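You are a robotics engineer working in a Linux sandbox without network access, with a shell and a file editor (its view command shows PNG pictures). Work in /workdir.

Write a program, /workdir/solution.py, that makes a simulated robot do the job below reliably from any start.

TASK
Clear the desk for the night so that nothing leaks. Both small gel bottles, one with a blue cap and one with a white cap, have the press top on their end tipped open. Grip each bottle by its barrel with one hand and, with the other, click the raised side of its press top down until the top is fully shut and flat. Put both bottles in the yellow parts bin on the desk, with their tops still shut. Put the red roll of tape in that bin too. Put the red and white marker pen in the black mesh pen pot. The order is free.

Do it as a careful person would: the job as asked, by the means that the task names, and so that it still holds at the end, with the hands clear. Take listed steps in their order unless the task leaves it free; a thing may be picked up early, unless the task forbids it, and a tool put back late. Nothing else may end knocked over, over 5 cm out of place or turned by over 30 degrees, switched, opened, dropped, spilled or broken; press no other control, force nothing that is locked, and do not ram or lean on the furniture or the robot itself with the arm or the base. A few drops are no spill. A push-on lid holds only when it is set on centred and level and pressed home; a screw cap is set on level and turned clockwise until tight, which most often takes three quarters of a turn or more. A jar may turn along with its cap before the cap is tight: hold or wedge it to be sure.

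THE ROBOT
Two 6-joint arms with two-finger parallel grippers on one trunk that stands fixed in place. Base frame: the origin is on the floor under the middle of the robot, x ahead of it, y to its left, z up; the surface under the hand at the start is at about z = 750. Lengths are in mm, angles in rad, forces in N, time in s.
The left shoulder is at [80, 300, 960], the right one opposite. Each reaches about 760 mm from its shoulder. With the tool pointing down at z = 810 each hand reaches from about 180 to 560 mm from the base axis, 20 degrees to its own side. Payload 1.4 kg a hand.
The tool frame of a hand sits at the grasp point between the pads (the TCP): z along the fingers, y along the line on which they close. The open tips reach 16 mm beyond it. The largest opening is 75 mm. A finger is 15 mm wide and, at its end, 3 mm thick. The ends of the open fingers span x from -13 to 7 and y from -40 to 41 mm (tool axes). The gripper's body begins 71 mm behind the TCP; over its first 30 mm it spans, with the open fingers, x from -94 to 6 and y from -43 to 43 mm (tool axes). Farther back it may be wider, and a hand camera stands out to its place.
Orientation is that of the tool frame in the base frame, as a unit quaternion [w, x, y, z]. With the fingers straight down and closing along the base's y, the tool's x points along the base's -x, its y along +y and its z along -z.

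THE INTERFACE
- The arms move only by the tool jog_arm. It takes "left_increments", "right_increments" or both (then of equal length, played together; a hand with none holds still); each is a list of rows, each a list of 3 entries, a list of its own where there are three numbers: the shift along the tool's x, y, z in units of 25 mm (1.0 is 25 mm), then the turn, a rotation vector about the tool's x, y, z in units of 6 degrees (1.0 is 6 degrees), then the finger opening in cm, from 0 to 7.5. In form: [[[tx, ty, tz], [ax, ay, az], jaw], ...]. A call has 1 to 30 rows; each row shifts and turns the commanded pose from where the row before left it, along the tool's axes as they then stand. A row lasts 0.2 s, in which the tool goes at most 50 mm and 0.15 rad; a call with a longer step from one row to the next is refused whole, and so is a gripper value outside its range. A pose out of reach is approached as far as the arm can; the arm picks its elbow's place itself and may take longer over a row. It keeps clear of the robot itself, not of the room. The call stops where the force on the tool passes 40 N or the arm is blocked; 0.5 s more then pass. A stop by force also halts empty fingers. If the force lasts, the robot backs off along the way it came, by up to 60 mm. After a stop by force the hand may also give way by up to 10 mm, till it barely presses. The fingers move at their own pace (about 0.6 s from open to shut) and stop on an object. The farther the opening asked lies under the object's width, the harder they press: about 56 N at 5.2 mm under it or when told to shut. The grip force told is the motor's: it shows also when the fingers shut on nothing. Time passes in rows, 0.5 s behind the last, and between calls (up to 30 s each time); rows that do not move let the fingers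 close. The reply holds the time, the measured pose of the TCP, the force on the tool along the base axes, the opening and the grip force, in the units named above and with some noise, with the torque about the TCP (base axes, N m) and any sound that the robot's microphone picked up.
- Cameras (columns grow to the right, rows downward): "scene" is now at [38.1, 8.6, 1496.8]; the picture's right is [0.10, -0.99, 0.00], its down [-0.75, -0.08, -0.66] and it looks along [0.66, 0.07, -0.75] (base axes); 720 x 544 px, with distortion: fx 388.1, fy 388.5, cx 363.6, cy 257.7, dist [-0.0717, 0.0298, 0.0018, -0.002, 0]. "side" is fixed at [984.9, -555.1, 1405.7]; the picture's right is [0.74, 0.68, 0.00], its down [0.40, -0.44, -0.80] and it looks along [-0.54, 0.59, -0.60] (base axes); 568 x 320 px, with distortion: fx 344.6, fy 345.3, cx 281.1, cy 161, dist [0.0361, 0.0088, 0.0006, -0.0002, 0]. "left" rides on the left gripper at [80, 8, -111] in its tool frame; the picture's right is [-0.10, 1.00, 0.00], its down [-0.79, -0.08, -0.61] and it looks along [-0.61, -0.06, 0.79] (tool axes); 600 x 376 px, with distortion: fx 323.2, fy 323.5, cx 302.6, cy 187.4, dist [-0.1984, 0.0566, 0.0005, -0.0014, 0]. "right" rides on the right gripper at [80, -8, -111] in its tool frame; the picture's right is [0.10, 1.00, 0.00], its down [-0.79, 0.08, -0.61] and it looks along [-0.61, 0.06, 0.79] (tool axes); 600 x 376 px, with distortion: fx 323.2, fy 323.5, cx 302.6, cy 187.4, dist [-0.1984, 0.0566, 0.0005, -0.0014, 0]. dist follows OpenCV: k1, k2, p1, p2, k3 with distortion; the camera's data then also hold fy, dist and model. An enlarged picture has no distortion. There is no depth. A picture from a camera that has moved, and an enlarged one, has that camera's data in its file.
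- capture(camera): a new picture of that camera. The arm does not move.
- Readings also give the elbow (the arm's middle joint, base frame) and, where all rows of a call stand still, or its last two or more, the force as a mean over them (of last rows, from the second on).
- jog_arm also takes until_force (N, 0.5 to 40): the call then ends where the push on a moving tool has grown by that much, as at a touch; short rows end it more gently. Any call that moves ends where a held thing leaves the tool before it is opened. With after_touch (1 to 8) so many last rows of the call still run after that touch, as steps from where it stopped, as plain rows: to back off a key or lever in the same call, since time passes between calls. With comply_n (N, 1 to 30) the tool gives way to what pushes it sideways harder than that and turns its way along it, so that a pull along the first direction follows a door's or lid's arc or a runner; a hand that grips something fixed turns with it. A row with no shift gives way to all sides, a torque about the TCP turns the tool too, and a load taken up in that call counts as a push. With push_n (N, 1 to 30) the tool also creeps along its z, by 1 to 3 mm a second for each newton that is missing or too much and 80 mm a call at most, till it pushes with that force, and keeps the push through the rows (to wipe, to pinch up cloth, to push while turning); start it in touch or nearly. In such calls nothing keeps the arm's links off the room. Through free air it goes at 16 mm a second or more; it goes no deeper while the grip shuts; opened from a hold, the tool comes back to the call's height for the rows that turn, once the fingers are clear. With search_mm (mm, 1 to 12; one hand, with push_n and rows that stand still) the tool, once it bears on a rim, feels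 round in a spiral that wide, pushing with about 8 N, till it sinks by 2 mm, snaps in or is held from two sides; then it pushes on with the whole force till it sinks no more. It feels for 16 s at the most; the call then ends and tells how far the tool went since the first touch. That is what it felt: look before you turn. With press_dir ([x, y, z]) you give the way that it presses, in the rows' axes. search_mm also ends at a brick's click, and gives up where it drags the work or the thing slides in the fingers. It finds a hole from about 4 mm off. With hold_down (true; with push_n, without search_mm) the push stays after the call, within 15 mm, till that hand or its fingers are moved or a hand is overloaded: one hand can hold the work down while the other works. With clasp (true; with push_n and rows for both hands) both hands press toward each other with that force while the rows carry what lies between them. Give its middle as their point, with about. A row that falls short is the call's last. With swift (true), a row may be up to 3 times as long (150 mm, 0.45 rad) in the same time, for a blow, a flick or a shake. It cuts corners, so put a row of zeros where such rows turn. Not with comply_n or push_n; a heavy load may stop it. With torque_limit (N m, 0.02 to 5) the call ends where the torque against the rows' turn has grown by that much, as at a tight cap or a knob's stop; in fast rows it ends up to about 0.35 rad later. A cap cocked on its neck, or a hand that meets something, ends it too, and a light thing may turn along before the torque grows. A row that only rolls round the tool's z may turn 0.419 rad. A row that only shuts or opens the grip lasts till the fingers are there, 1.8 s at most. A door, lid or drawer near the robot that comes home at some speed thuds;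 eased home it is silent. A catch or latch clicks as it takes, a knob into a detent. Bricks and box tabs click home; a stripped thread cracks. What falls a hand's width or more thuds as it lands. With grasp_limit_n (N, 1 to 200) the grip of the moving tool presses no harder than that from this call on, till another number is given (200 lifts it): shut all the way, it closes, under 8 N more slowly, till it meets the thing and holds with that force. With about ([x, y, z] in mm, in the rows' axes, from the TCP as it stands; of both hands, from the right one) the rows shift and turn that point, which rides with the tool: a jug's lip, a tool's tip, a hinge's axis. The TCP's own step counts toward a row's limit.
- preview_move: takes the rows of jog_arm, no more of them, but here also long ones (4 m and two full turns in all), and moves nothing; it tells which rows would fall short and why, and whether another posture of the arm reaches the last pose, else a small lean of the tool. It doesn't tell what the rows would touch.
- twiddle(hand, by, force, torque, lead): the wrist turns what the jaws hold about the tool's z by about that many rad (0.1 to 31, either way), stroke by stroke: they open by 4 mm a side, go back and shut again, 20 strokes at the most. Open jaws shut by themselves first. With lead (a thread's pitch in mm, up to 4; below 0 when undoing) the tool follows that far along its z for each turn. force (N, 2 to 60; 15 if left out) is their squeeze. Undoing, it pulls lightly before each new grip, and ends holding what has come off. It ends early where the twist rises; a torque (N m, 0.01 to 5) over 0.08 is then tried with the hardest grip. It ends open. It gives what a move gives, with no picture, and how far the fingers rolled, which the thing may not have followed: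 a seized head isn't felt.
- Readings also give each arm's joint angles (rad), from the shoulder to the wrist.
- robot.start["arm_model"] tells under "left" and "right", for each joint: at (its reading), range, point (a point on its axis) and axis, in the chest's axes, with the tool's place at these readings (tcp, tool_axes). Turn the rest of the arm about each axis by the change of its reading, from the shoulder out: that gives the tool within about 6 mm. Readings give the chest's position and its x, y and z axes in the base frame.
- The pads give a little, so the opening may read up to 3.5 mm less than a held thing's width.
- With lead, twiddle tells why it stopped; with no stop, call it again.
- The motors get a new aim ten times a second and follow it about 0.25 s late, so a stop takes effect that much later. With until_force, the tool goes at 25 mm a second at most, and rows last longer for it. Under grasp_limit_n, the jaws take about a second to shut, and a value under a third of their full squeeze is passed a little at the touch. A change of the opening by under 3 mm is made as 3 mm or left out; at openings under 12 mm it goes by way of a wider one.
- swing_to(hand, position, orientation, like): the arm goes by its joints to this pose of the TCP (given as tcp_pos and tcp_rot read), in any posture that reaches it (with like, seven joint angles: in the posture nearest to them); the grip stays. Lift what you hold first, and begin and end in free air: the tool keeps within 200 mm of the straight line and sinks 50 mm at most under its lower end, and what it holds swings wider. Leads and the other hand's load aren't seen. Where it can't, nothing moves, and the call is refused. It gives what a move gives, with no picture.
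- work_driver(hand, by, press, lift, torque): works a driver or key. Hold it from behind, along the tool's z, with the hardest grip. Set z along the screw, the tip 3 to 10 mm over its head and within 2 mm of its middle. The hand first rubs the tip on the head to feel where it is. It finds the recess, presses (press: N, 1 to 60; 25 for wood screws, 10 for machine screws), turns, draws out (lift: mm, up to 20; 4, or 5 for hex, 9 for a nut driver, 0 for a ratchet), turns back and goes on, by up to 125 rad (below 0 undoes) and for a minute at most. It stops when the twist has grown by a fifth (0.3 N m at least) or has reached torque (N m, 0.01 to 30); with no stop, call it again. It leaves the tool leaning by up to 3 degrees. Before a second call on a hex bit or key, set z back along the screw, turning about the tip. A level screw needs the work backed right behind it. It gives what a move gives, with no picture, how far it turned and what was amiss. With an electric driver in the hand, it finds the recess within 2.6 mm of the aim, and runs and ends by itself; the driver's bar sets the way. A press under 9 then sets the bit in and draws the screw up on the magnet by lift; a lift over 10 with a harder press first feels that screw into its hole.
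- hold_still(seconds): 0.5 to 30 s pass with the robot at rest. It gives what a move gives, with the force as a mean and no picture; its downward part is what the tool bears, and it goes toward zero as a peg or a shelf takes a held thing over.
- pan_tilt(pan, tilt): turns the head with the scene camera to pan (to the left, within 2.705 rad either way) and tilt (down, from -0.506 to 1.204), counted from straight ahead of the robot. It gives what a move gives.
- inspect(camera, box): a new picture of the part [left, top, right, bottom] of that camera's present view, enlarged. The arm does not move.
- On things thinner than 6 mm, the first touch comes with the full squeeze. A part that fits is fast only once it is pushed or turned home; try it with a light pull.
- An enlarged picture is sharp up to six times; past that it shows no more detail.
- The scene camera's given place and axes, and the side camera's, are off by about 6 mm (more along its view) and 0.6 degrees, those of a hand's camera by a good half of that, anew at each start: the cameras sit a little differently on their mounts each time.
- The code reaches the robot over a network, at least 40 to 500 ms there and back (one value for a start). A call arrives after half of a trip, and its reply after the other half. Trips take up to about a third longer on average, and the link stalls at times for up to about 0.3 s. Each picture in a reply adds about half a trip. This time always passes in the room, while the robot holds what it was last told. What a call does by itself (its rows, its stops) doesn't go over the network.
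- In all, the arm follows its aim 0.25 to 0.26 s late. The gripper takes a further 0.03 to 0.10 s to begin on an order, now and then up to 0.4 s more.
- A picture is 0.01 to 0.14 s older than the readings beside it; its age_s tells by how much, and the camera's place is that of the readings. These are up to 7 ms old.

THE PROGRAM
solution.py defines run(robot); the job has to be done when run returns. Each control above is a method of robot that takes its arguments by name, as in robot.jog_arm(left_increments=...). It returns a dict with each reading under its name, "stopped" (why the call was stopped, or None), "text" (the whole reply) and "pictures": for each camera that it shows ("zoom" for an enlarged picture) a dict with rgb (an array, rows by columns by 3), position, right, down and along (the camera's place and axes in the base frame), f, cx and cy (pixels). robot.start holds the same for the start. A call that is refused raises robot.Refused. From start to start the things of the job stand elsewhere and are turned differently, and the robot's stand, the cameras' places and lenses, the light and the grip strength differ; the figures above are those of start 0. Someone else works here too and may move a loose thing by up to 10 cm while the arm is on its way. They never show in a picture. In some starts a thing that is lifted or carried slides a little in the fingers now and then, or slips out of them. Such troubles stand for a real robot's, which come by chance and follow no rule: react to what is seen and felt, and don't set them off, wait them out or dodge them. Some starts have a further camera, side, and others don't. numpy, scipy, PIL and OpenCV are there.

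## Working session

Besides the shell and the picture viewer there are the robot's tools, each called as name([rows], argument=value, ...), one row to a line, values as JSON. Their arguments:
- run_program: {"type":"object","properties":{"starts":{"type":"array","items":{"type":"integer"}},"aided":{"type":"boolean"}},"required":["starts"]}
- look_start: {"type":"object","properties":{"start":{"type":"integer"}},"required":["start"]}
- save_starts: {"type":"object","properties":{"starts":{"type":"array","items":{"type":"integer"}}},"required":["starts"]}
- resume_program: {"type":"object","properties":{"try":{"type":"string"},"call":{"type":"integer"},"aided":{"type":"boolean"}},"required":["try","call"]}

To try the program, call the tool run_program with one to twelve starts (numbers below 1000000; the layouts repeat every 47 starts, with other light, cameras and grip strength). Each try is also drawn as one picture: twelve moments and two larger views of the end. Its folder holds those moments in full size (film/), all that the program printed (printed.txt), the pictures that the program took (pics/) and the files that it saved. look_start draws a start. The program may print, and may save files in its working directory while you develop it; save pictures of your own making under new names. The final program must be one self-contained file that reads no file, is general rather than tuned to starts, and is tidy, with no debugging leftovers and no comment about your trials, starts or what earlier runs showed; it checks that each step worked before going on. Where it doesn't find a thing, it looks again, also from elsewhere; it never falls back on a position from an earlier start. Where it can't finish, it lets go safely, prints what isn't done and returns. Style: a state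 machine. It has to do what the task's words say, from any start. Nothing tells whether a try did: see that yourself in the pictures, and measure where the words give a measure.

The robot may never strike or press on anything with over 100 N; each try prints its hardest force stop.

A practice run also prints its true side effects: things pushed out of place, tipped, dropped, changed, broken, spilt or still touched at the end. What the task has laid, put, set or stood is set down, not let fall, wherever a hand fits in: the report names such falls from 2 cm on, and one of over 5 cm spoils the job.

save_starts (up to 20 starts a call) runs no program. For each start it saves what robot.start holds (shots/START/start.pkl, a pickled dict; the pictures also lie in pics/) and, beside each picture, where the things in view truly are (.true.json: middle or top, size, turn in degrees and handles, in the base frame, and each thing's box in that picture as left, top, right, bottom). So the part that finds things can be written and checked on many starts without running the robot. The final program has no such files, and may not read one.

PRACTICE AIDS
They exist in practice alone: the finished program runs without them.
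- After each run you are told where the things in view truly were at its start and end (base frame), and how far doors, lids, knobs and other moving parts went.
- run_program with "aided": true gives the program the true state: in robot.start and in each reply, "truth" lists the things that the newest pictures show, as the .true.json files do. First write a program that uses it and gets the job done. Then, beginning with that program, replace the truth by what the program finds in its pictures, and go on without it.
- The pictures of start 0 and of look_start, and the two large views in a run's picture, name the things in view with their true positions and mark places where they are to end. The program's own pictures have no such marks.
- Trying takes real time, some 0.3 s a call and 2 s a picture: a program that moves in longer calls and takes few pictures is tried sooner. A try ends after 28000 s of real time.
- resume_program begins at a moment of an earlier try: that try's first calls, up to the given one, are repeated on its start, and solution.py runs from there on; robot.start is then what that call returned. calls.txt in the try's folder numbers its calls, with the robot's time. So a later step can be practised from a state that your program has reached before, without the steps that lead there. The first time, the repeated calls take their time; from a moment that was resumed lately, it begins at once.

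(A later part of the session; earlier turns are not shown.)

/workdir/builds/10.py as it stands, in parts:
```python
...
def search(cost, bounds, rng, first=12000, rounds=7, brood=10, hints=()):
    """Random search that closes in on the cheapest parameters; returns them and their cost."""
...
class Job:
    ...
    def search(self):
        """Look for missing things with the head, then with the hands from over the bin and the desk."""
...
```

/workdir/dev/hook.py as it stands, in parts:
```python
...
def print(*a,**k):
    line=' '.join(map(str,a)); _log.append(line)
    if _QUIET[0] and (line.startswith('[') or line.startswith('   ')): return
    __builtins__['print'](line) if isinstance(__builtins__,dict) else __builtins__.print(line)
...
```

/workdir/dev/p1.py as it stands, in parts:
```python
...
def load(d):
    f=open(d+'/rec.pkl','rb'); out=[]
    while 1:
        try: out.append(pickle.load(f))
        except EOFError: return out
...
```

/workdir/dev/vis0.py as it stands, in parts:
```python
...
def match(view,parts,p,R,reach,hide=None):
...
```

run_program(starts=[5,6,13,17,15,22], aided=true)

```text
start 5: the program ran to its end; ended at 479 s after 329 calls; force stops 0; side effects: none; picture: runs/034_start5/film.png
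truly, at the start (base frame, mm): hand gel bottle middle [637.0, -177.0, 794.0], turned -101.0 degrees; blue press top middle [637.0, -177.0, 850.0], turned to 20.0 degrees (shut 0.0, open 20.0); parts bin middle [657.0, 192.0, 812.0], turned -114.0 degrees; nearly empty gel bottle middle [520.0, 81.0, 794.0], turned 110.0 degrees; white press top middle [521.0, 81.0, 850.0], turned to 20.0 degrees (shut 0.0, open 20.0); insulating tape middle [305.0, 175.0, 759.0], turned -93.0 degrees; marker pen middle [586.0, -70.0, 759.0], turned 58.0 degrees; pen pot middle [430.0, 130.0, 799.0], turned -108.0 degrees; rechargeable battery middle [395.0, 436.0, 778.0], turned 140.0 degrees; rechargeable battery middle [420.0, 461.0, 778.0], turned 29.0 degrees; rechargeable battery middle [369.0, 461.0, 778.0], turned 103.0 degrees; battery rack middle [382.0, 474.0, 761.0], turned -45.0 degrees; rechargeable battery middle [395.0, 486.0, 778.0], turned -8.0 degrees; rechargeable battery middle [344.0, 486.0, 778.0], turned 66.0 degrees; large steel washer middle [578.0, 366.0, 752.0], turned -45.0 degrees; rechargeable battery middle [369.0, 512.0, 778.0], turned -45.0 degrees
truly, at the end (base frame, mm): hand gel bottle middle [649.0, 194.0, 798.0], turned 172.0 degrees; blue press top middle [649.0, 194.0, 854.0], turned to 0.0 degrees (shut 0.0, open 20.0); parts bin middle [657.0, 192.0, 812.0], turned -114.0 degrees; nearly empty gel bottle middle [703.0, 171.0, 798.0], turned 170.0 degrees; white press top middle [703.0, 171.0, 854.0], turned to 0.0 degrees (shut 0.0, open 20.0); insulating tape middle [603.0, 238.0, 763.0], turned -11.0 degrees; marker pen middle [445.0, 126.0, 819.0], turned 172.0 degrees; pen pot middle [431.0, 130.0, 799.0], turned -108.0 degrees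; rechargeable battery middle [395.0, 436.0, 778.0], turned 140.0 degrees; rechargeable battery middle [369.0, 461.0, 778.0], turned 103.0 degrees; rechargeable battery middle [420.0, 461.0, 778.0], turned 29.0 degrees; rechargeable battery middle [395.0, 486.0, 778.0], turned -8.0 degrees; rechargeable battery middle [344.0, 486.0, 778.0], turned 66.0 degrees; rechargeable battery middle [369.0, 512.0, 778.0], turned -45.0 degrees; battery rack middle [382.0, 474.0, 761.0], turned -45.0 degrees; test button middle [477.0, 527.0, 786.0], slid to -0.0 (shut 0.0, open 2.0)
truly, parts that move: blue press top turns from 0 (shut) to 20 (open) degrees: 20 at the start, -0 to 20 on the way, 0 at the end; white press top turns from 0 (shut) to 20 (open) degrees: 20 at the start, -0 to 20 on the way, 0 at the end; test button slides from 0 (shut) to 2 (open) mm: -0 at the start, -0 to -0 on the way, -0 at the end; battery tester lid turns from 0 (shut) to 125 (open) degrees: -0 at the start, -0 to -0 on the way, -0 at the end
calls 329 pictures 43 clock 478.7

start 6: the program ran to its end; ended at 753 s after 480 calls; force stops 0; side effects: none; picture: runs/034_start6/film.png
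truly, at the start (base frame, mm): hand gel bottle middle [706.0, -83.0, 794.0], turned -97.0 degrees; blue press top middle [706.0, -83.0, 850.0], turned to 20.0 degrees (shut 0.0, open 20.0); parts bin middle [812.0, 266.0, 812.0], turned -163.0 degrees; nearly empty gel bottle middle [538.0, 155.0, 794.0], turned -129.0 degrees; white press top middle [538.0, 155.0, 850.0], turned to 20.0 degrees (shut 0.0, open 20.0); insulating tape middle [473.0, 209.0, 759.0], turned 97.0 degrees; marker pen middle [579.0, 47.0, 759.0], turned -71.0 degrees; pen pot middle [607.0, 349.0, 799.0], turned 35.0 degrees; rechargeable battery middle [395.0, 365.0, 778.0], turned 140.0 degrees; rechargeable battery middle [420.0, 390.0, 778.0], turned 29.0 degrees; rechargeable battery middle [369.0, 390.0, 778.0], turned 103.0 degrees; rechargeable battery middle [395.0, 416.0, 778.0], turned -8.0 degrees; battery rack middle [382.0, 403.0, 761.0], turned -45.0 degrees; rechargeable battery middle [344.0, 416.0, 778.0], turned 66.0 degrees; rechargeable battery middle [369.0, 441.0, 778.0], turned -45.0 degrees; test button middle [477.0, 456.0, 786.0], slid to -0.0 (shut 0.0, open 2.0)
truly, at the end (base frame, mm): hand gel bottle middle [864.0, 208.0, 798.0], turned -33.0 degrees; blue press top middle [864.0, 208.0, 854.0], turned to 0.0 degrees (shut 0.0, open 20.0); parts bin middle [813.0, 257.0, 812.0], turned -147.0 degrees; nearly empty gel bottle middle [754.0, 327.0, 766.0], turned -65.0 degrees; insulating tape middle [816.0, 301.0, 763.0], turned 140.0 degrees; marker pen middle [609.0, 364.0, 819.0], turned -88.0 degrees; pen pot middle [609.0, 348.0, 799.0], turned 34.0 degrees; rechargeable battery middle [369.0, 390.0, 778.0], turned 103.0 degrees; rechargeable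 battery middle [395.0, 416.0, 778.0], turned -8.0 degrees; rechargeable battery middle [395.0, 365.0, 778.0], turned 140.0 degrees; rechargeable battery middle [420.0, 390.0, 778.0], turned 29.0 degrees; rechargeable battery middle [344.0, 416.0, 778.0], turned 66.0 degrees; rechargeable battery middle [369.0, 441.0, 778.0], turned -45.0 degrees; test button middle [477.0, 456.0, 786.0], slid to -0.0 (shut 0.0, open 2.0); battery rack middle [382.0, 403.0, 761.0], turned -45.0 degrees; battery tester lid middle [514.0, 492.0, 806.0], turned to -0.0 degrees (shut 0.0, open 125.0)
truly, parts that move: blue press top turns from 0 (shut) to 20 (open) degrees: 20 at the start, -0 to 20 on the way, 0 at the end; white press top turns from 0 (shut) to 20 (open) degrees: 20 at the start, -0 to 20 on the way, 0 at the end; test button slides from 0 (shut) to 2 (open) mm: -0 at the start, -0 to -0 on the way, -0 at the end; battery tester lid turns from 0 (shut) to 125 (open) degrees: -0 at the start, -0 to -0 on the way, -0 at the end
calls 480 pictures 64 clock 752.5

start 13: the program ran to its end; ended at 665 s after 450 calls; force stops 0; side effects: none; picture: runs/034_start13/film.png
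truly, at the start (base frame, mm): hand gel bottle middle [721.0, -21.0, 794.0], turned 101.0 degrees; blue press top middle [721.0, -21.0, 850.0], turned to 20.0 degrees (shut 0.0, open 20.0); parts bin middle [800.0, 279.0, 812.0], turned 116.0 degrees; nearly empty gel bottle middle [552.0, 69.0, 794.0], turned 128.0 degrees; white press top middle [552.0, 69.0, 850.0], turned to 20.0 degrees (shut 0.0, open 20.0); insulating tape middle [429.0, 272.0, 759.0], turned 79.0 degrees; marker pen middle [655.0, -33.0, 759.0], turned -43.0 degrees; pen pot middle [549.0, 391.0, 799.0], turned -105.0 degrees; rechargeable battery middle [324.0, 436.0, 778.0], turned 140.0 degrees; rechargeable battery middle [349.0, 461.0, 778.0], turned 29.0 degrees; rechargeable battery middle [298.0, 461.0, 778.0], turned 103.0 degrees; rechargeable battery middle [324.0, 486.0, 778.0], turned -8.0 degrees; battery rack middle [311.0, 474.0, 761.0], turned -45.0 degrees; test button middle [407.0, 527.0, 786.0], slid to -0.0 (shut 0.0, open 2.0); battery tester middle [429.0, 549.0, 779.0], turned -45.0 degrees; battery tester lid middle [443.0, 563.0, 806.0], turned to -0.0 degrees (shut 0.0, open 125.0)
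truly, at the end (base frame, mm): hand gel bottle middle [806.0, 262.0, 798.0], turned -45.0 degrees; blue press top middle [806.0, 262.0, 854.0], turned to 0.0 degrees (shut 0.0, open 20.0); parts bin middle [797.0, 264.0, 812.0], turned 115.0 degrees; nearly empty gel bottle middle [883.0, 299.0, 798.0], turned -163.0 degrees; white press top middle [883.0, 299.0, 854.0], turned to 0.0 degrees (shut 0.0, open 20.0); insulating tape middle [755.0, 231.0, 763.0], turned 103.0 degrees; marker pen middle [549.0, 384.0, 821.0], turned -61.0 degrees; pen pot middle [549.0, 391.0, 799.0], turned -105.0 degrees; rechargeable battery middle [324.0, 436.0, 778.0], turned 140.0 degrees; rechargeable battery middle [349.0, 461.0, 778.0], turned 29.0 degrees; rechargeable battery middle [298.0, 461.0, 778.0], turned 103.0 degrees; rechargeable battery middle [324.0, 486.0, 778.0], turned -8.0 degrees; test button middle [407.0, 527.0, 786.0], slid to -0.0 (shut 0.0, open 2.0); battery tester lid middle [443.0, 563.0, 806.0], turned to -0.0 degrees (shut 0.0, open 125.0); rechargeable battery middle [273.0, 486.0, 778.0], turned 66.0 degrees; rechargeable battery middle [298.0, 512.0, 778.0], turned -45.0 degrees
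truly, parts that move: blue press top turns from 0 (shut) to 20 (open) degrees: 20 at the start, -0 to 20 on the way, 0 at the end; white press top turns from 0 (shut) to 20 (open) degrees: 20 at the start, -0 to 20 on the way, 0 at the end; test button slides from 0 (shut) to 2 (open) mm: -0 at the start, -0 to -0 on the way, -0 at the end; battery tester lid turns from 0 (shut) to 125 (open) degrees: -0 at the start, -0 to -0 on the way, -0 at the end
calls 450 pictures 59 clock 664.8

start 17: the program ran to its end; ended at 759 s after 448 calls; force stops 0; side effects: none; picture: runs/034_start17/film.png
truly, at the start (base frame, mm): hand gel bottle middle [614.0, -90.0, 794.0], turned 10.0 degrees; blue press top middle [615.0, -90.0, 850.0], turned to 20.0 degrees (shut 0.0, open 20.0); parts bin middle [781.0, 158.0, 812.0], turned 133.0 degrees; nearly empty gel bottle middle [553.0, 174.0, 794.0], turned -91.0 degrees; white press top middle [553.0, 174.0, 850.0], turned to 20.0 degrees (shut 0.0, open 20.0); insulating tape middle [496.0, 79.0, 759.0], turned -98.0 degrees; marker pen middle [718.0, -23.0, 759.0], turned -23.0 degrees; pen pot middle [593.0, 293.0, 799.0], turned 149.0 degrees; rechargeable battery middle [430.0, 400.0, 778.0], turned 140.0 degrees; rechargeable battery middle [404.0, 426.0, 778.0], turned 103.0 degrees; rechargeable battery middle [455.0, 426.0, 778.0], turned 29.0 degrees; rechargeable battery middle [379.0, 451.0, 778.0], turned 66.0 degrees; battery rack middle [417.0, 438.0, 761.0], turned -45.0 degrees; rechargeable battery middle [430.0, 451.0, 778.0], turned -8.0 degrees; rechargeable battery middle [404.0, 477.0, 778.0], turned -45.0 degrees; white gel bottle cap middle [553.0, 174.0, 836.0],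 turned -91.0 degrees
truly, at the end (base frame, mm): hand gel bottle middle [762.0, 130.0, 798.0], turned -148.0 degrees; blue press top middle [762.0, 130.0, 854.0], turned to 0.0 degrees (shut 0.0, open 20.0); parts bin middle [787.0, 159.0, 812.0], turned 132.0 degrees; nearly empty gel bottle middle [820.0, 179.0, 798.0], turned 139.0 degrees; white press top middle [820.0, 179.0, 854.0], turned to 0.0 degrees (shut 0.0, open 20.0); insulating tape middle [846.0, 213.0, 763.0], turned -83.0 degrees; marker pen middle [599.0, 289.0, 821.0], turned 65.0 degrees; pen pot middle [593.0, 293.0, 799.0], turned 149.0 degrees; rechargeable battery middle [404.0, 426.0, 778.0], turned 103.0 degrees; rechargeable battery middle [430.0, 400.0, 778.0], turned 140.0 degrees; rechargeable battery middle [379.0, 451.0, 778.0], turned 66.0 degrees; rechargeable battery middle [430.0, 451.0, 778.0], turned -8.0 degrees; rechargeable battery middle [455.0, 426.0, 778.0], turned 29.0 degrees; rechargeable battery middle [404.0, 477.0, 778.0], turned -45.0 degrees; battery rack middle [417.0, 438.0, 761.0], turned -45.0 degrees; test button middle [513.0, 491.0, 786.0], slid to -0.0 (shut 0.0, open 2.0)
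truly, parts that move: blue press top turns from 0 (shut) to 20 (open) degrees: 20 at the start, -0 to 20 on the way, 0 at the end; white press top turns from 0 (shut) to 20 (open) degrees: 20 at the start, -0 to 20 on the way, 0 at the end; test button slides from 0 (shut) to 2 (open) mm: -0 at the start, -0 to -0 on the way, -0 at the end; battery tester lid turns from 0 (shut) to 125 (open) degrees: -0 at the start, -0 to -0 on the way, -0 at the end
trouble: the left hand did not get to the bin
calls 448 pictures 60 clock 758.5

start 15: the program ran to its end; ended at 750 s after 457 calls; force stops 0; side effects: none; picture: runs/034_start15/film.png
truly, at the start (base frame, mm): hand gel bottle middle [721.0, -97.0, 794.0], turned -63.0 degrees; blue press top middle [720.0, -97.0, 850.0], turned to 20.0 degrees (shut 0.0, open 20.0); parts bin middle [795.0, 243.0, 812.0], turned -49.0 degrees; nearly empty gel bottle middle [519.0, 116.0, 794.0], turned -78.0 degrees; white press top middle [519.0, 116.0, 850.0], turned to 20.0 degrees (shut 0.0, open 20.0); insulating tape middle [416.0, 168.0, 759.0], turned 129.0 degrees; marker pen middle [591.0, 20.0, 759.0], turned -103.0 degrees; pen pot middle [686.0, 379.0, 799.0], turned 52.0 degrees; rechargeable battery middle [289.0, 400.0, 778.0], turned 140.0 degrees; rechargeable battery middle [314.0, 426.0, 778.0], turned 29.0 degrees; rechargeable battery middle [263.0, 426.0, 778.0], turned 103.0 degrees; rechargeable battery middle [288.0, 451.0, 778.0], turned -8.0 degrees; test button middle [371.0, 491.0, 786.0], slid to -0.0 (shut 0.0, open 2.0); battery rack middle [276.0, 438.0, 761.0], turned -45.0 degrees; white gel bottle cap middle [519.0, 116.0, 836.0], turned -78.0 degrees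; battery tester lid middle [407.0, 527.0, 806.0], turned to -0.0 degrees (shut 0.0, open 125.0)
truly, at the end (base frame, mm): hand gel bottle middle [794.0, 221.0, 798.0], turned 33.0 degrees; blue press top middle [794.0, 221.0, 854.0], turned to 0.0 degrees (shut 0.0, open 20.0); parts bin middle [793.0, 227.0, 812.0], turned -50.0 degrees; nearly empty gel bottle middle [715.0, 194.0, 798.0], turned 82.0 degrees; white press top middle [715.0, 194.0, 854.0], turned to 0.0 degrees (shut 0.0, open 20.0); insulating tape middle [764.0, 172.0, 763.0], turned -121.0 degrees; marker pen middle [704.0, 378.0, 820.0], turned 178.0 degrees; pen pot middle [686.0, 379.0, 799.0], turned 53.0 degrees; battery tester lid middle [407.0, 527.0, 806.0], turned to -0.0 degrees (shut 0.0, open 125.0); test button middle [371.0, 491.0, 786.0], slid to -0.0 (shut 0.0, open 2.0); rechargeable battery middle [314.0, 426.0, 778.0], turned 29.0 degrees; rechargeable battery middle [289.0, 400.0, 778.0], turned 140.0 degrees; rechargeable battery middle [288.0, 451.0, 778.0], turned -8.0 degrees; rechargeable battery middle [263.0, 426.0, 778.0], turned 103.0 degrees; battery tester middle [394.0, 514.0, 779.0], turned -45.0 degrees; rechargeable battery middle [263.0, 477.0, 778.0], turned -45.0 degrees
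truly, parts that move: blue press top turns from 0 (shut) to 20 (open) degrees: 20 at the start, -0 to 20 on the way, 0 at the end; white press top turns from 0 (shut) to 20 (open) degrees: 20 at the start, -0 to 20 on the way, 0 at the end; test button slides from 0 (shut) to 2 (open) mm: -0 at the start, -0 to -0 on the way, -0 at the end; battery tester lid turns from 0 (shut) to 125 (open) degrees: -0 at the start, -0 to -0 on the way, -0 at the end
calls 457 pictures 63 clock 749.1

start 22: the program ran to its end; ended at 616 s after 389 calls; force stops 0; side effects: none; picture: runs/034_start22/film.png
truly, at the start (base frame, mm): hand gel bottle middle [687.0, -127.0, 794.0], turned 120.0 degrees; blue press top middle [687.0, -126.0, 850.0], turned to 20.0 degrees (shut 0.0, open 20.0); parts bin middle [727.0, 167.0, 812.0], turned -52.0 degrees; nearly empty gel bottle middle [545.0, 166.0, 794.0], turned 8.0 degrees; white press top middle [545.0, 166.0, 850.0], turned to 20.0 degrees (shut 0.0, open 20.0); insulating tape middle [380.0, 241.0, 759.0], turned 46.0 degrees; marker pen middle [485.0, -6.0, 759.0], turned -177.0 degrees; pen pot middle [631.0, 359.0, 799.0], turned -28.0 degrees; rechargeable battery middle [359.0, 471.0, 778.0], turned 140.0 degrees; white gel bottle cap middle [545.0, 166.0, 836.0], turned 8.0 degrees; rechargeable battery middle [385.0, 496.0, 778.0], turned 29.0 degrees; rechargeable battery middle [334.0, 496.0, 778.0], turned 103.0 degrees; battery rack middle [346.0, 509.0, 761.0], turned -45.0 degrees; rechargeable battery middle [359.0, 522.0, 778.0], turned -8.0 degrees; rechargeable battery middle [308.0, 522.0, 778.0], turned 66.0 degrees; test button middle [442.0, 562.0, 786.0], slid to -0.0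 (shut 0.0, open 2.0)
truly, at the end (base frame, mm): hand gel bottle middle [707.0, 174.0, 798.0], turned 177.0 degrees; blue press top middle [707.0, 174.0, 854.0], turned to 0.0 degrees (shut 0.0, open 20.0); parts bin middle [691.0, 178.0, 812.0], turned -71.0 degrees; nearly empty gel bottle middle [760.0, 183.0, 798.0], turned -176.0 degrees; white press top middle [760.0, 183.0, 854.0], turned to 0.0 degrees (shut 0.0, open 20.0); insulating tape middle [642.0, 159.0, 763.0], turned 26.0 degrees; marker pen middle [621.0, 369.0, 819.0], turned 156.0 degrees; pen pot middle [632.0, 358.0, 799.0], turned -28.0 degrees; rechargeable battery middle [359.0, 471.0, 778.0], turned 140.0 degrees; rechargeable battery middle [385.0, 496.0, 778.0], turned 29.0 degrees; rechargeable battery middle [334.0, 496.0, 778.0], turned 103.0 degrees; rechargeable battery middle [359.0, 522.0, 778.0], turned -8.0 degrees; rechargeable battery middle [308.0, 522.0, 778.0], turned 66.0 degrees; battery rack middle [346.0, 509.0, 761.0], turned -45.0 degrees; rechargeable battery middle [334.0, 547.0, 778.0], turned -45.0 degrees; test button middle [442.0, 562.0, 786.0], slid to -0.0 (shut 0.0, open 2.0)
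truly, parts that move: blue press top turns from 0 (shut) to 20 (open) degrees: 20 at the start, -0 to 20 on the way, 0 at the end; white press top turns from 0 (shut) to 20 (open) degrees: 20 at the start, -0 to 20 on the way, 0 at the end; test button slides from 0 (shut) to 2 (open) mm: -0 at the start, -0 to -0 on the way, -0 at the end; battery tester lid turns from 0 (shut) to 125 (open) degrees: -0 at the start, -0 to -0 on the way, -0 at the end
trouble: the left arm was stopped: stopped in row 6 (left hand): the held thing left the tool; the commanded pose is now the measured one
calls 389 pictures 57 clock 615.4
```

```bash
cd /workdir; cat dev/lg.sh; cat /tmp/dall2.txt; cat > dev/brief.sh <<'E'
#!/bin/bash
# brief.sh RUN: one token per plan, with widths and troubles
f=$(find /workdir/runs/$1 -name log.txt | head -1)
python3 - "$f" <<'P'
import sys,re
out=[]
for l in open(sys.argv[1]):
    m=re.match(r'\[(\d+)-(\d+) t(\d+) cpu\d+\] (\w+) (.*)',l)
    if m:
        a,b,t,s,r=m.groups()
        if s=='choose' and r:
            k=r.split(); to=re.search(r'-> (\w+)',r); out.append('\n%s %s %s %s %s %s c%s:'%(a,k[0][:2],k[1][0].upper(),k[2],k[3],to.group(1) if to else '',re.search(r'cost (\d+)',r).group(1)))
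        elif s in('grip','transport','slide','press'): out.append('%s%s'%(s[0],(re.findall(r'w([\d.]+)$',r) or [''])[0]))
        elif s in('search','calibrate','read_labels','recover'): out.append(s[:4])
    elif 'heard' in l: out.append('<%s>'%l.split('heard:')[1].strip())
    elif l.startswith('trouble') or l.startswith('not done'): out.append('{%s}'%l.strip()[:70])
print(' '.join(out))
P
E
chmod +x dev/brief.sh; for n in 5 6 22; do echo "== $n"; dev/brief.sh 034_start$n; done
```

```text
#!/bin/bash
# lg.sh run [filter]: short log
grep -v '\] choose $' /workdir/runs/$1/log.txt | sed -e 's/; the commanded pose is now the measured one//' -e 's/ cpu[0-9]*//' | cut -c1-${2:-130}
23 biL~75(129) taL>83 whL!40 whL>109 biL~97(1) blL~91(290) blL.46 blR!24 biL~17(82) biR~16(137) maL>64 biL~14(202) blR.93 blL>42 biL~57(1)  160s
24 biR~61(119) taL.132 taR>78 biR~28(1) whL~40(197) whR!24 whR>81 blR.60 blR!24 biR~9(55) biR~23(114) biL~100(216) blL>74 biR~137(116) biR~23(0) maR>28  166s
25 biL~24(128) taL.171 taL>103 biL~45(1) blL.30 blR.102 blL!71 biL~10(58) blL>87 whL.53 whR!31 biL~26(116) whL>69 biL~39(1) maL>35  143s
26 biR~23(39) taL>87 whL.58 whR!31 whL>35 blR.159 blL!80 blL>32 maR>28  68s
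27 taL>76 whL.112 whR!63 whL.108 whL>57 blR.108 blR!63 blL.99 blL>48 maR>24  52s
28 biL~36(98) taL>85 whR.82 whL!55 whL>38 biL~60(1) blL~67(318) blL!85 blL>47 maR>25  71s
29 biL~9(55) taL>84 whR!65 whL>38 biL~20(1) blR~118(291) blL.49 blR!27 blL>61 maL>34  70s
30 biL~36(155) biL~64(198) taL>106 whL.99 blR.91 blL.127 blR!87 blL>25 whL!59 whL>29 biL~100(1) maL>36  103s
31 taL>108 whL.43 whR!25 biL~10(63) whL>59 blR.70 blR!25 blL>38 biL~26(1) maL>43  83s
32 biL~37(113) taL>92 blL.81 blR!55 blL>23 biL~46(0) whR.77 whR!48 biL~9(56) biL~14(118) whL>47 biL~22(0) maL>35  109s
33 biL~96(144) taL>94 whL.64 whR!31 whL>121 blR.35 blL.56 blR!31 biL~72(184) blL>57 biL~122(0) maL>36  80s
34 taR>90 whL.61 whL!37 whR>43 blR.53 blL!26 blR>65 maR>25  38s
35 taR>91 whR.48 whR!24 whL.168 whL>112 blR~159(284) blR.51 blR!24 biR~12(60) biR~20(120) maR>50 blR>69 biR~32(1)  143s
36 taL>111 whR!95 whL>44 blR.67 blR!24 biL~10(60) blL>38 biL~13(0) maL>39  50s
37 taL.139 taR>84 whR.53 whL!32 whR>49 blR.59 blR!31 biR~9(55) blR>44 biR~21(1) maR>35  77s
38 biL~10(68) taL>115 whR.48 whR!24 whL>29 blR.58 blR!24 biL~9(123) blL>80 biL~20(1) maR.82 maL>30  91s
39 biL~69(180) taL>63 whL.71 whR!25 whL>28 biL~82(1) blR~61(274) blL!50 biL~47(74) blL>54 biL~74(0) maL>39  87s
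40 biL~9(44) taL>87 whR.50 whR!26 whL>39 blR.69 blR!25 blL>23 biL~20(1) maL>33  73s
41 maR>34 biL~154(173) taL>140 whL.63 whR!25 whL>39 blR.80 blL!42 blL>41 biL~144(2)  81s
42 biL~13(79) taL>96 whR.65 whR!33 whL>50 blR.80 blR!32 blL>52 biL~18(1) maL>36  55s
43 poL~48(170) biL~80(154) taL>95 whR.59 whR!28 whL>60 blR.169 blL!95 blL>44 biL~89(1) poL~38(1) maR.85 maL>33  92s
44 biL~16(105) taL>115 whL.69 whR!24 whL>115 blR!85 biL~39(160) biL~39(219) blR.99 blL>45 biL~41(1) maR>83  83s
45 biL~51(96) taL.159 taL>82 whR.83 whR!36 whL>58 biL~53(1) blR~88(368) blL.55 blR!35 blL>86 biL~35(51) maL.54 biL~36(0) maL>34  93s
== 5
cali cali read 
30 Mo L wall tape InBin c72: g15.0 t15.0 
63 Mo L barrel white OnDesk c63: g24.0 t24.0 
90 St R faces white  c31: g24.3 <click> p24.3 
128 Mo L barrel white InBin c81: g24.3 t24.3 
160 Sl R cap blue  c211: g22.4 s38.4 
184 Mo L barrel blue OnDesk c83: g24.3 t24.3 
213 St R faces blue  c31: g25.3 <click> p25.3 
256 Mo L barrel blue InBin c46: g25.0 t24.0 
294 Mo R shaft marker InPot c52: g15.7 t15.7
== 6
cali cali read 
28 Sl L rim bin  c151: g5.0 s29.8 
55 Mo L wall tape InBin c97: g14.7 t13.9 
92 Mo R barrel white OnDesk c75: g24.9 t24.9 
122 St R faces white  c43: g25.2 <click> p25.2 
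159 Mo L barrel white InBin c45: g24.6 t24.3 
195 Sl L rim bin  c172: g2.9 s29.8 
218 Sl R cap blue  c71: g22.3 s38.4 
242 Mo L barrel blue OnDesk c57: g25.3 t25.3 
268 St R faces blue  c38: g25.8 <click> p25.8 
304 Sl L rim bin  c79: g5.4 s30.4 
325 Sl L rim bin  c31: g2.9 s29.8 
350 Mo L barrel blue InBin c68: g24.1 t24.1 
384 Sl L rim pot  c58: g4.8 s19.9 
405 Sl L rim bin  c109: g2.9 s29.8 
426 Sl L rim pot  c38: g5.7 s19.6 
446 Mo L shaft marker InPot c40: g15.8 t15.8
== 22
cali cali 
26 Mo L wall tape OnDesk c180: 
35 Mo L wall tape InBin c97: g15.4 t15.4 
76 Mo R barrel white OnDesk c74: g24.4 t24.4 
104 St R faces white  c33: g25.1 <click> p25.1 
142 Sl L rim bin  c8: g2.8 s29.7 
165 Mo L barrel white InBin c64: g23.9 t23.9 
203 Sl R cap blue  c92: g22.3 s37.7 
227 Mo L barrel blue OnDesk c50: g25.1 t25.1 
255 St R faces blue  c27: g25.3 <click> p25.3 
293 Mo L barrel blue InBin c46: g24.6 t24.6 
329 Mo L shaft marker InPot c46: g19.1 t0.0 {trouble: the left arm was stopped: stopped in row 6 (left hand): the h} reco sear 
353 Mo L shaft marker InPot c40: g17.0 t17.0
```

```bash
cd /workdir; export OMP_NUM_THREADS=1; cat > dev/tr.py <<'E'
# tr.py run name a b: truth of a thing at each picture/call where it changed
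import sys,glob,pickle,numpy as np
d,name,a,b=sys.argv[1],sys.argv[2],int(sys.argv[3]),int(sys.argv[4])
f=open(glob.glob('/workdir/runs/'+d+'/**/rec.pkl',recursive=True)[0],'rb'); i=-1; last=None
while 1:
    try: n,kw,rep=pickle.load(f)
    except EOFError: break
    i+=1
    if not a<=i<=b or not isinstance(rep,dict): continue
    t=rep.get('truth') or []; t=t.values() if isinstance(t,dict) else t
    for x in t:
        if name in x['name']:
            s=(x['centre'],x.get('yaw'),x.get('tilt'))
            if s!=last: print(i,n[:5],kw.get('camera',''),*s)
            last=s
E
python3 dev/tr.py 034_start6 nearly 150 480; echo; python3 dev/tr.py 034_start22 marker 320 390; python3 dev/tr.py 034_start22 bin 0 390;  dev/lg.sh 034_start22 150 | sed -n '/^\[329/,/^\[353/p'; cat dev/p1.py | head -20
```

```text
150 jog_a  [439.0, 162.0, 795.0] -57.0 0
152 jog_a  [439.0, 162.0, 794.0] -57.0 0
170 jog_a  [435.0, 160.0, 796.0] -59.0 1
171 swing  [434.0, 160.0, 809.0] -59.0 1
172 swing  [435.0, 159.0, 823.0] -59.0 1
173 jog_a  [643.0, 220.0, 931.0] -29.0 2
174 swing  [643.0, 220.0, 930.0] -29.0 2
176 swing  [646.0, 218.0, 930.0] -34.0 0
177 swing  [644.0, 218.0, 904.0] -34.0 1
178 swing  [646.0, 219.0, 882.0] -33.0 0
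179 swing  [645.0, 219.0, 857.0] -33.0 0
180 swing  [646.0, 218.0, 833.0] -33.0 0
181 swing  [647.0, 217.0, 810.0] -33.0 0
182 swing  [648.0, 218.0, 803.0] -33.0 0
183 swing  [650.0, 218.0, 799.0] -33.0 0
185 jog_a  [650.0, 218.0, 798.0] -33.0 0
207 jog_a  [651.0, 220.0, 798.0] -33.0 0
208 jog_a  [760.0, 325.0, 798.0] -62.0 0
209 swing  [760.0, 326.0, 799.0] -63.0 0
212 jog_a  [760.0, 326.0, 798.0] -63.0 0
314 jog_a  [720.0, 307.0, 799.0] -52.0 40
315 jog_a  [686.0, 229.0, 799.0] -76.0 39
316 swing  [685.0, 229.0, 799.0] -76.0 39
318 swing  [684.0, 229.0, 798.0] -76.0 39
319 jog_a  [685.0, 230.0, 796.0] -76.0 36
339 jog_a  [684.0, 229.0, 796.0] -76.0 36
340 jog_a  [627.0, 207.0, 796.0] -60.0 37
341 swing  [626.0, 207.0, 796.0] -60.0 37
370 swing  [627.0, 215.0, 791.0] -73.0 50
371 swing  [632.0, 223.0, 781.0] -64.0 67
372 swing  [635.0, 225.0, 766.0] -60.0 90
415 jog_a  [636.0, 225.0, 766.0] -60.0 90
416 jog_a  [753.0, 326.0, 766.0] -65.0 90
417 swing  [753.0, 326.0, 767.0] -65.0 90
418 swing  [754.0, 327.0, 767.0] -65.0 90
420 jog_a  [754.0, 327.0, 766.0] -65.0 90

320 jog_a  [485.0, -6.0, 759.0] -177.0 0
338 jog_a  [486.0, -7.0, 759.0] -176.0 0
339 swing  [484.0, -6.0, 768.0] -177.0 1
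340 swing  [486.0, -7.0, 785.0] -177.0 0
341 jog_a  [540.0, -22.0, 760.0] -170.0 54
365 jog_a  [540.0, -22.0, 760.0] -171.0 54
366 swing  [539.0, -21.0, 771.0] -171.0 54
367 swing  [540.0, -21.0, 787.0] -171.0 54
368 jog_a  [625.0, 367.0, 923.0] 173.0 88
369 swing  [626.0, 368.0, 923.0] 173.0 88
371 swing  [626.0, 367.0, 930.0] 173.0 88
372 swing  [625.0, 366.0, 926.0] 171.0 88
373 swing  [624.0, 366.0, 901.0] 167.0 89
374 swing  [627.0, 365.0, 879.0] 169.0 89
375 swing  [630.0, 363.0, 857.0] 169.0 89
376 swing  [632.0, 360.0, 833.0] 170.0 89
377 swing  [633.0, 360.0, 827.0] 171.0 88
378 swing  [634.0, 359.0, 822.0] 170.0 88
379 swing  [634.0, 359.0, 822.0] 171.0 88
380 jog_a  [622.0, 370.0, 819.0] 154.0 96
381 swing  [621.0, 369.0, 819.0] 155.0 96
382 swing  [621.0, 369.0, 819.0] 156.0 96
0 start  [727.0, 167.0, 812.0] -52.0 0
154 jog_a  [729.0, 166.0, 813.0] -52.0 1
155 jog_a  [692.0, 177.0, 813.0] -71.0 0
156 swing  [691.0, 178.0, 813.0] -71.0 0
159 jog_a  [691.0, 178.0, 812.0] -71.0 0
[329-329 t531] choose Move left shaft marker cost 46 at [484.3  -7.1] -> InPot [637.9 358.2 822.8]
[329-332 t539] approach bl:4,-1 wh:2,-2 ta:-0,-1 ma:-1,-1/-0 po:0,-1 bi:2,-1/0 w41.6
[332-340 t548] grip bl:4,-1 wh:2,-2 ta:-0,-1 po:0,-1 bi:2,-1/0 w19.1
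      [341] stopped: stopped in row 6 (left hand): the held thing left the tool
[340-342 t552] transport bl:4,-1 wh:2,-2 ta:-0,-1 po:0,-1 bi:2,-1/0 w0.0
trouble: the left arm was stopped: stopped in row 6 (left hand): the held thing left the tool
[342-350 t562] recover bl:4,-1 wh:2,-2 ta:-0,-1 ma:? po:0,-1 bi:2,-1/0
[350-351 t562] review bl:0,-1 wh:2,-2 ta:0,-1 ma:? po:0,-1 bi:2,-1/0
[351-352 t562] search bl:0,-1 wh:2,-2 ta:0,-1 ma:-2,-1/0 po:0,-1 bi:2,-1/0
[352-353 t562] review bl:-1,-1 wh:2,-2 ta:0,-1 ma:-2,-1/0 po:0,-1 bi:2,-1/0
[353-353 t562] choose Move left shaft marker cost 40 at [538.4 -23.2] -> InPot [635.5 355.  823.1]
import sys,pickle,numpy as np
np.set_printoptions(precision=1,suppress=True,linewidth=220)
def load(d):
    f=open(d+'/rec.pkl','rb'); out=[]
    while 1:
        try: out.append(pickle.load(f))
        except EOFError: return out
R=load(sys.argv[1]); a,b=int(sys.argv[2]),int(sys.argv[3])
for i in range(a,b):
    n,kw,rep=R[i]
    if isinstance(rep,str): print(i,n,rep); continue
    t=rep.get('truth') or {}
    if not isinstance(t,dict): t={x['name']:x for x in t}
    s=''
    for k in sys.argv[4:]:
        for name in t:
            if k in name: s+=' '+str({a:b for a,b in t[name].items() if a!='name'})
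    side=kw.get('hand') or ('left' if 'left_increments' in kw else 'right')
    print(i,n,side,rep.get('clock'),rep.get(side+'_tcp_pos'),rep.get(side+'_force'),rep.get(side+'_grip_width'),rep.get('stopped'),'HEARD' if 'heard' in rep.get('text','') else '',s)
```

```bash
cd /workdir; pkill -f dev/dry.py; wc -l src/*.py; ls runs | tail -3
```

```text
   173 src/a_kin.py
   211 src/b_arm.py
   123 src/c_shapes.py
   298 src/d_vision.py
   386 src/e_world.py
   485 src/f_plan.py
   287 src/g_job.py
   429 src/h_run.py
  2392 total
034_start22
034_start5
034_start6
```

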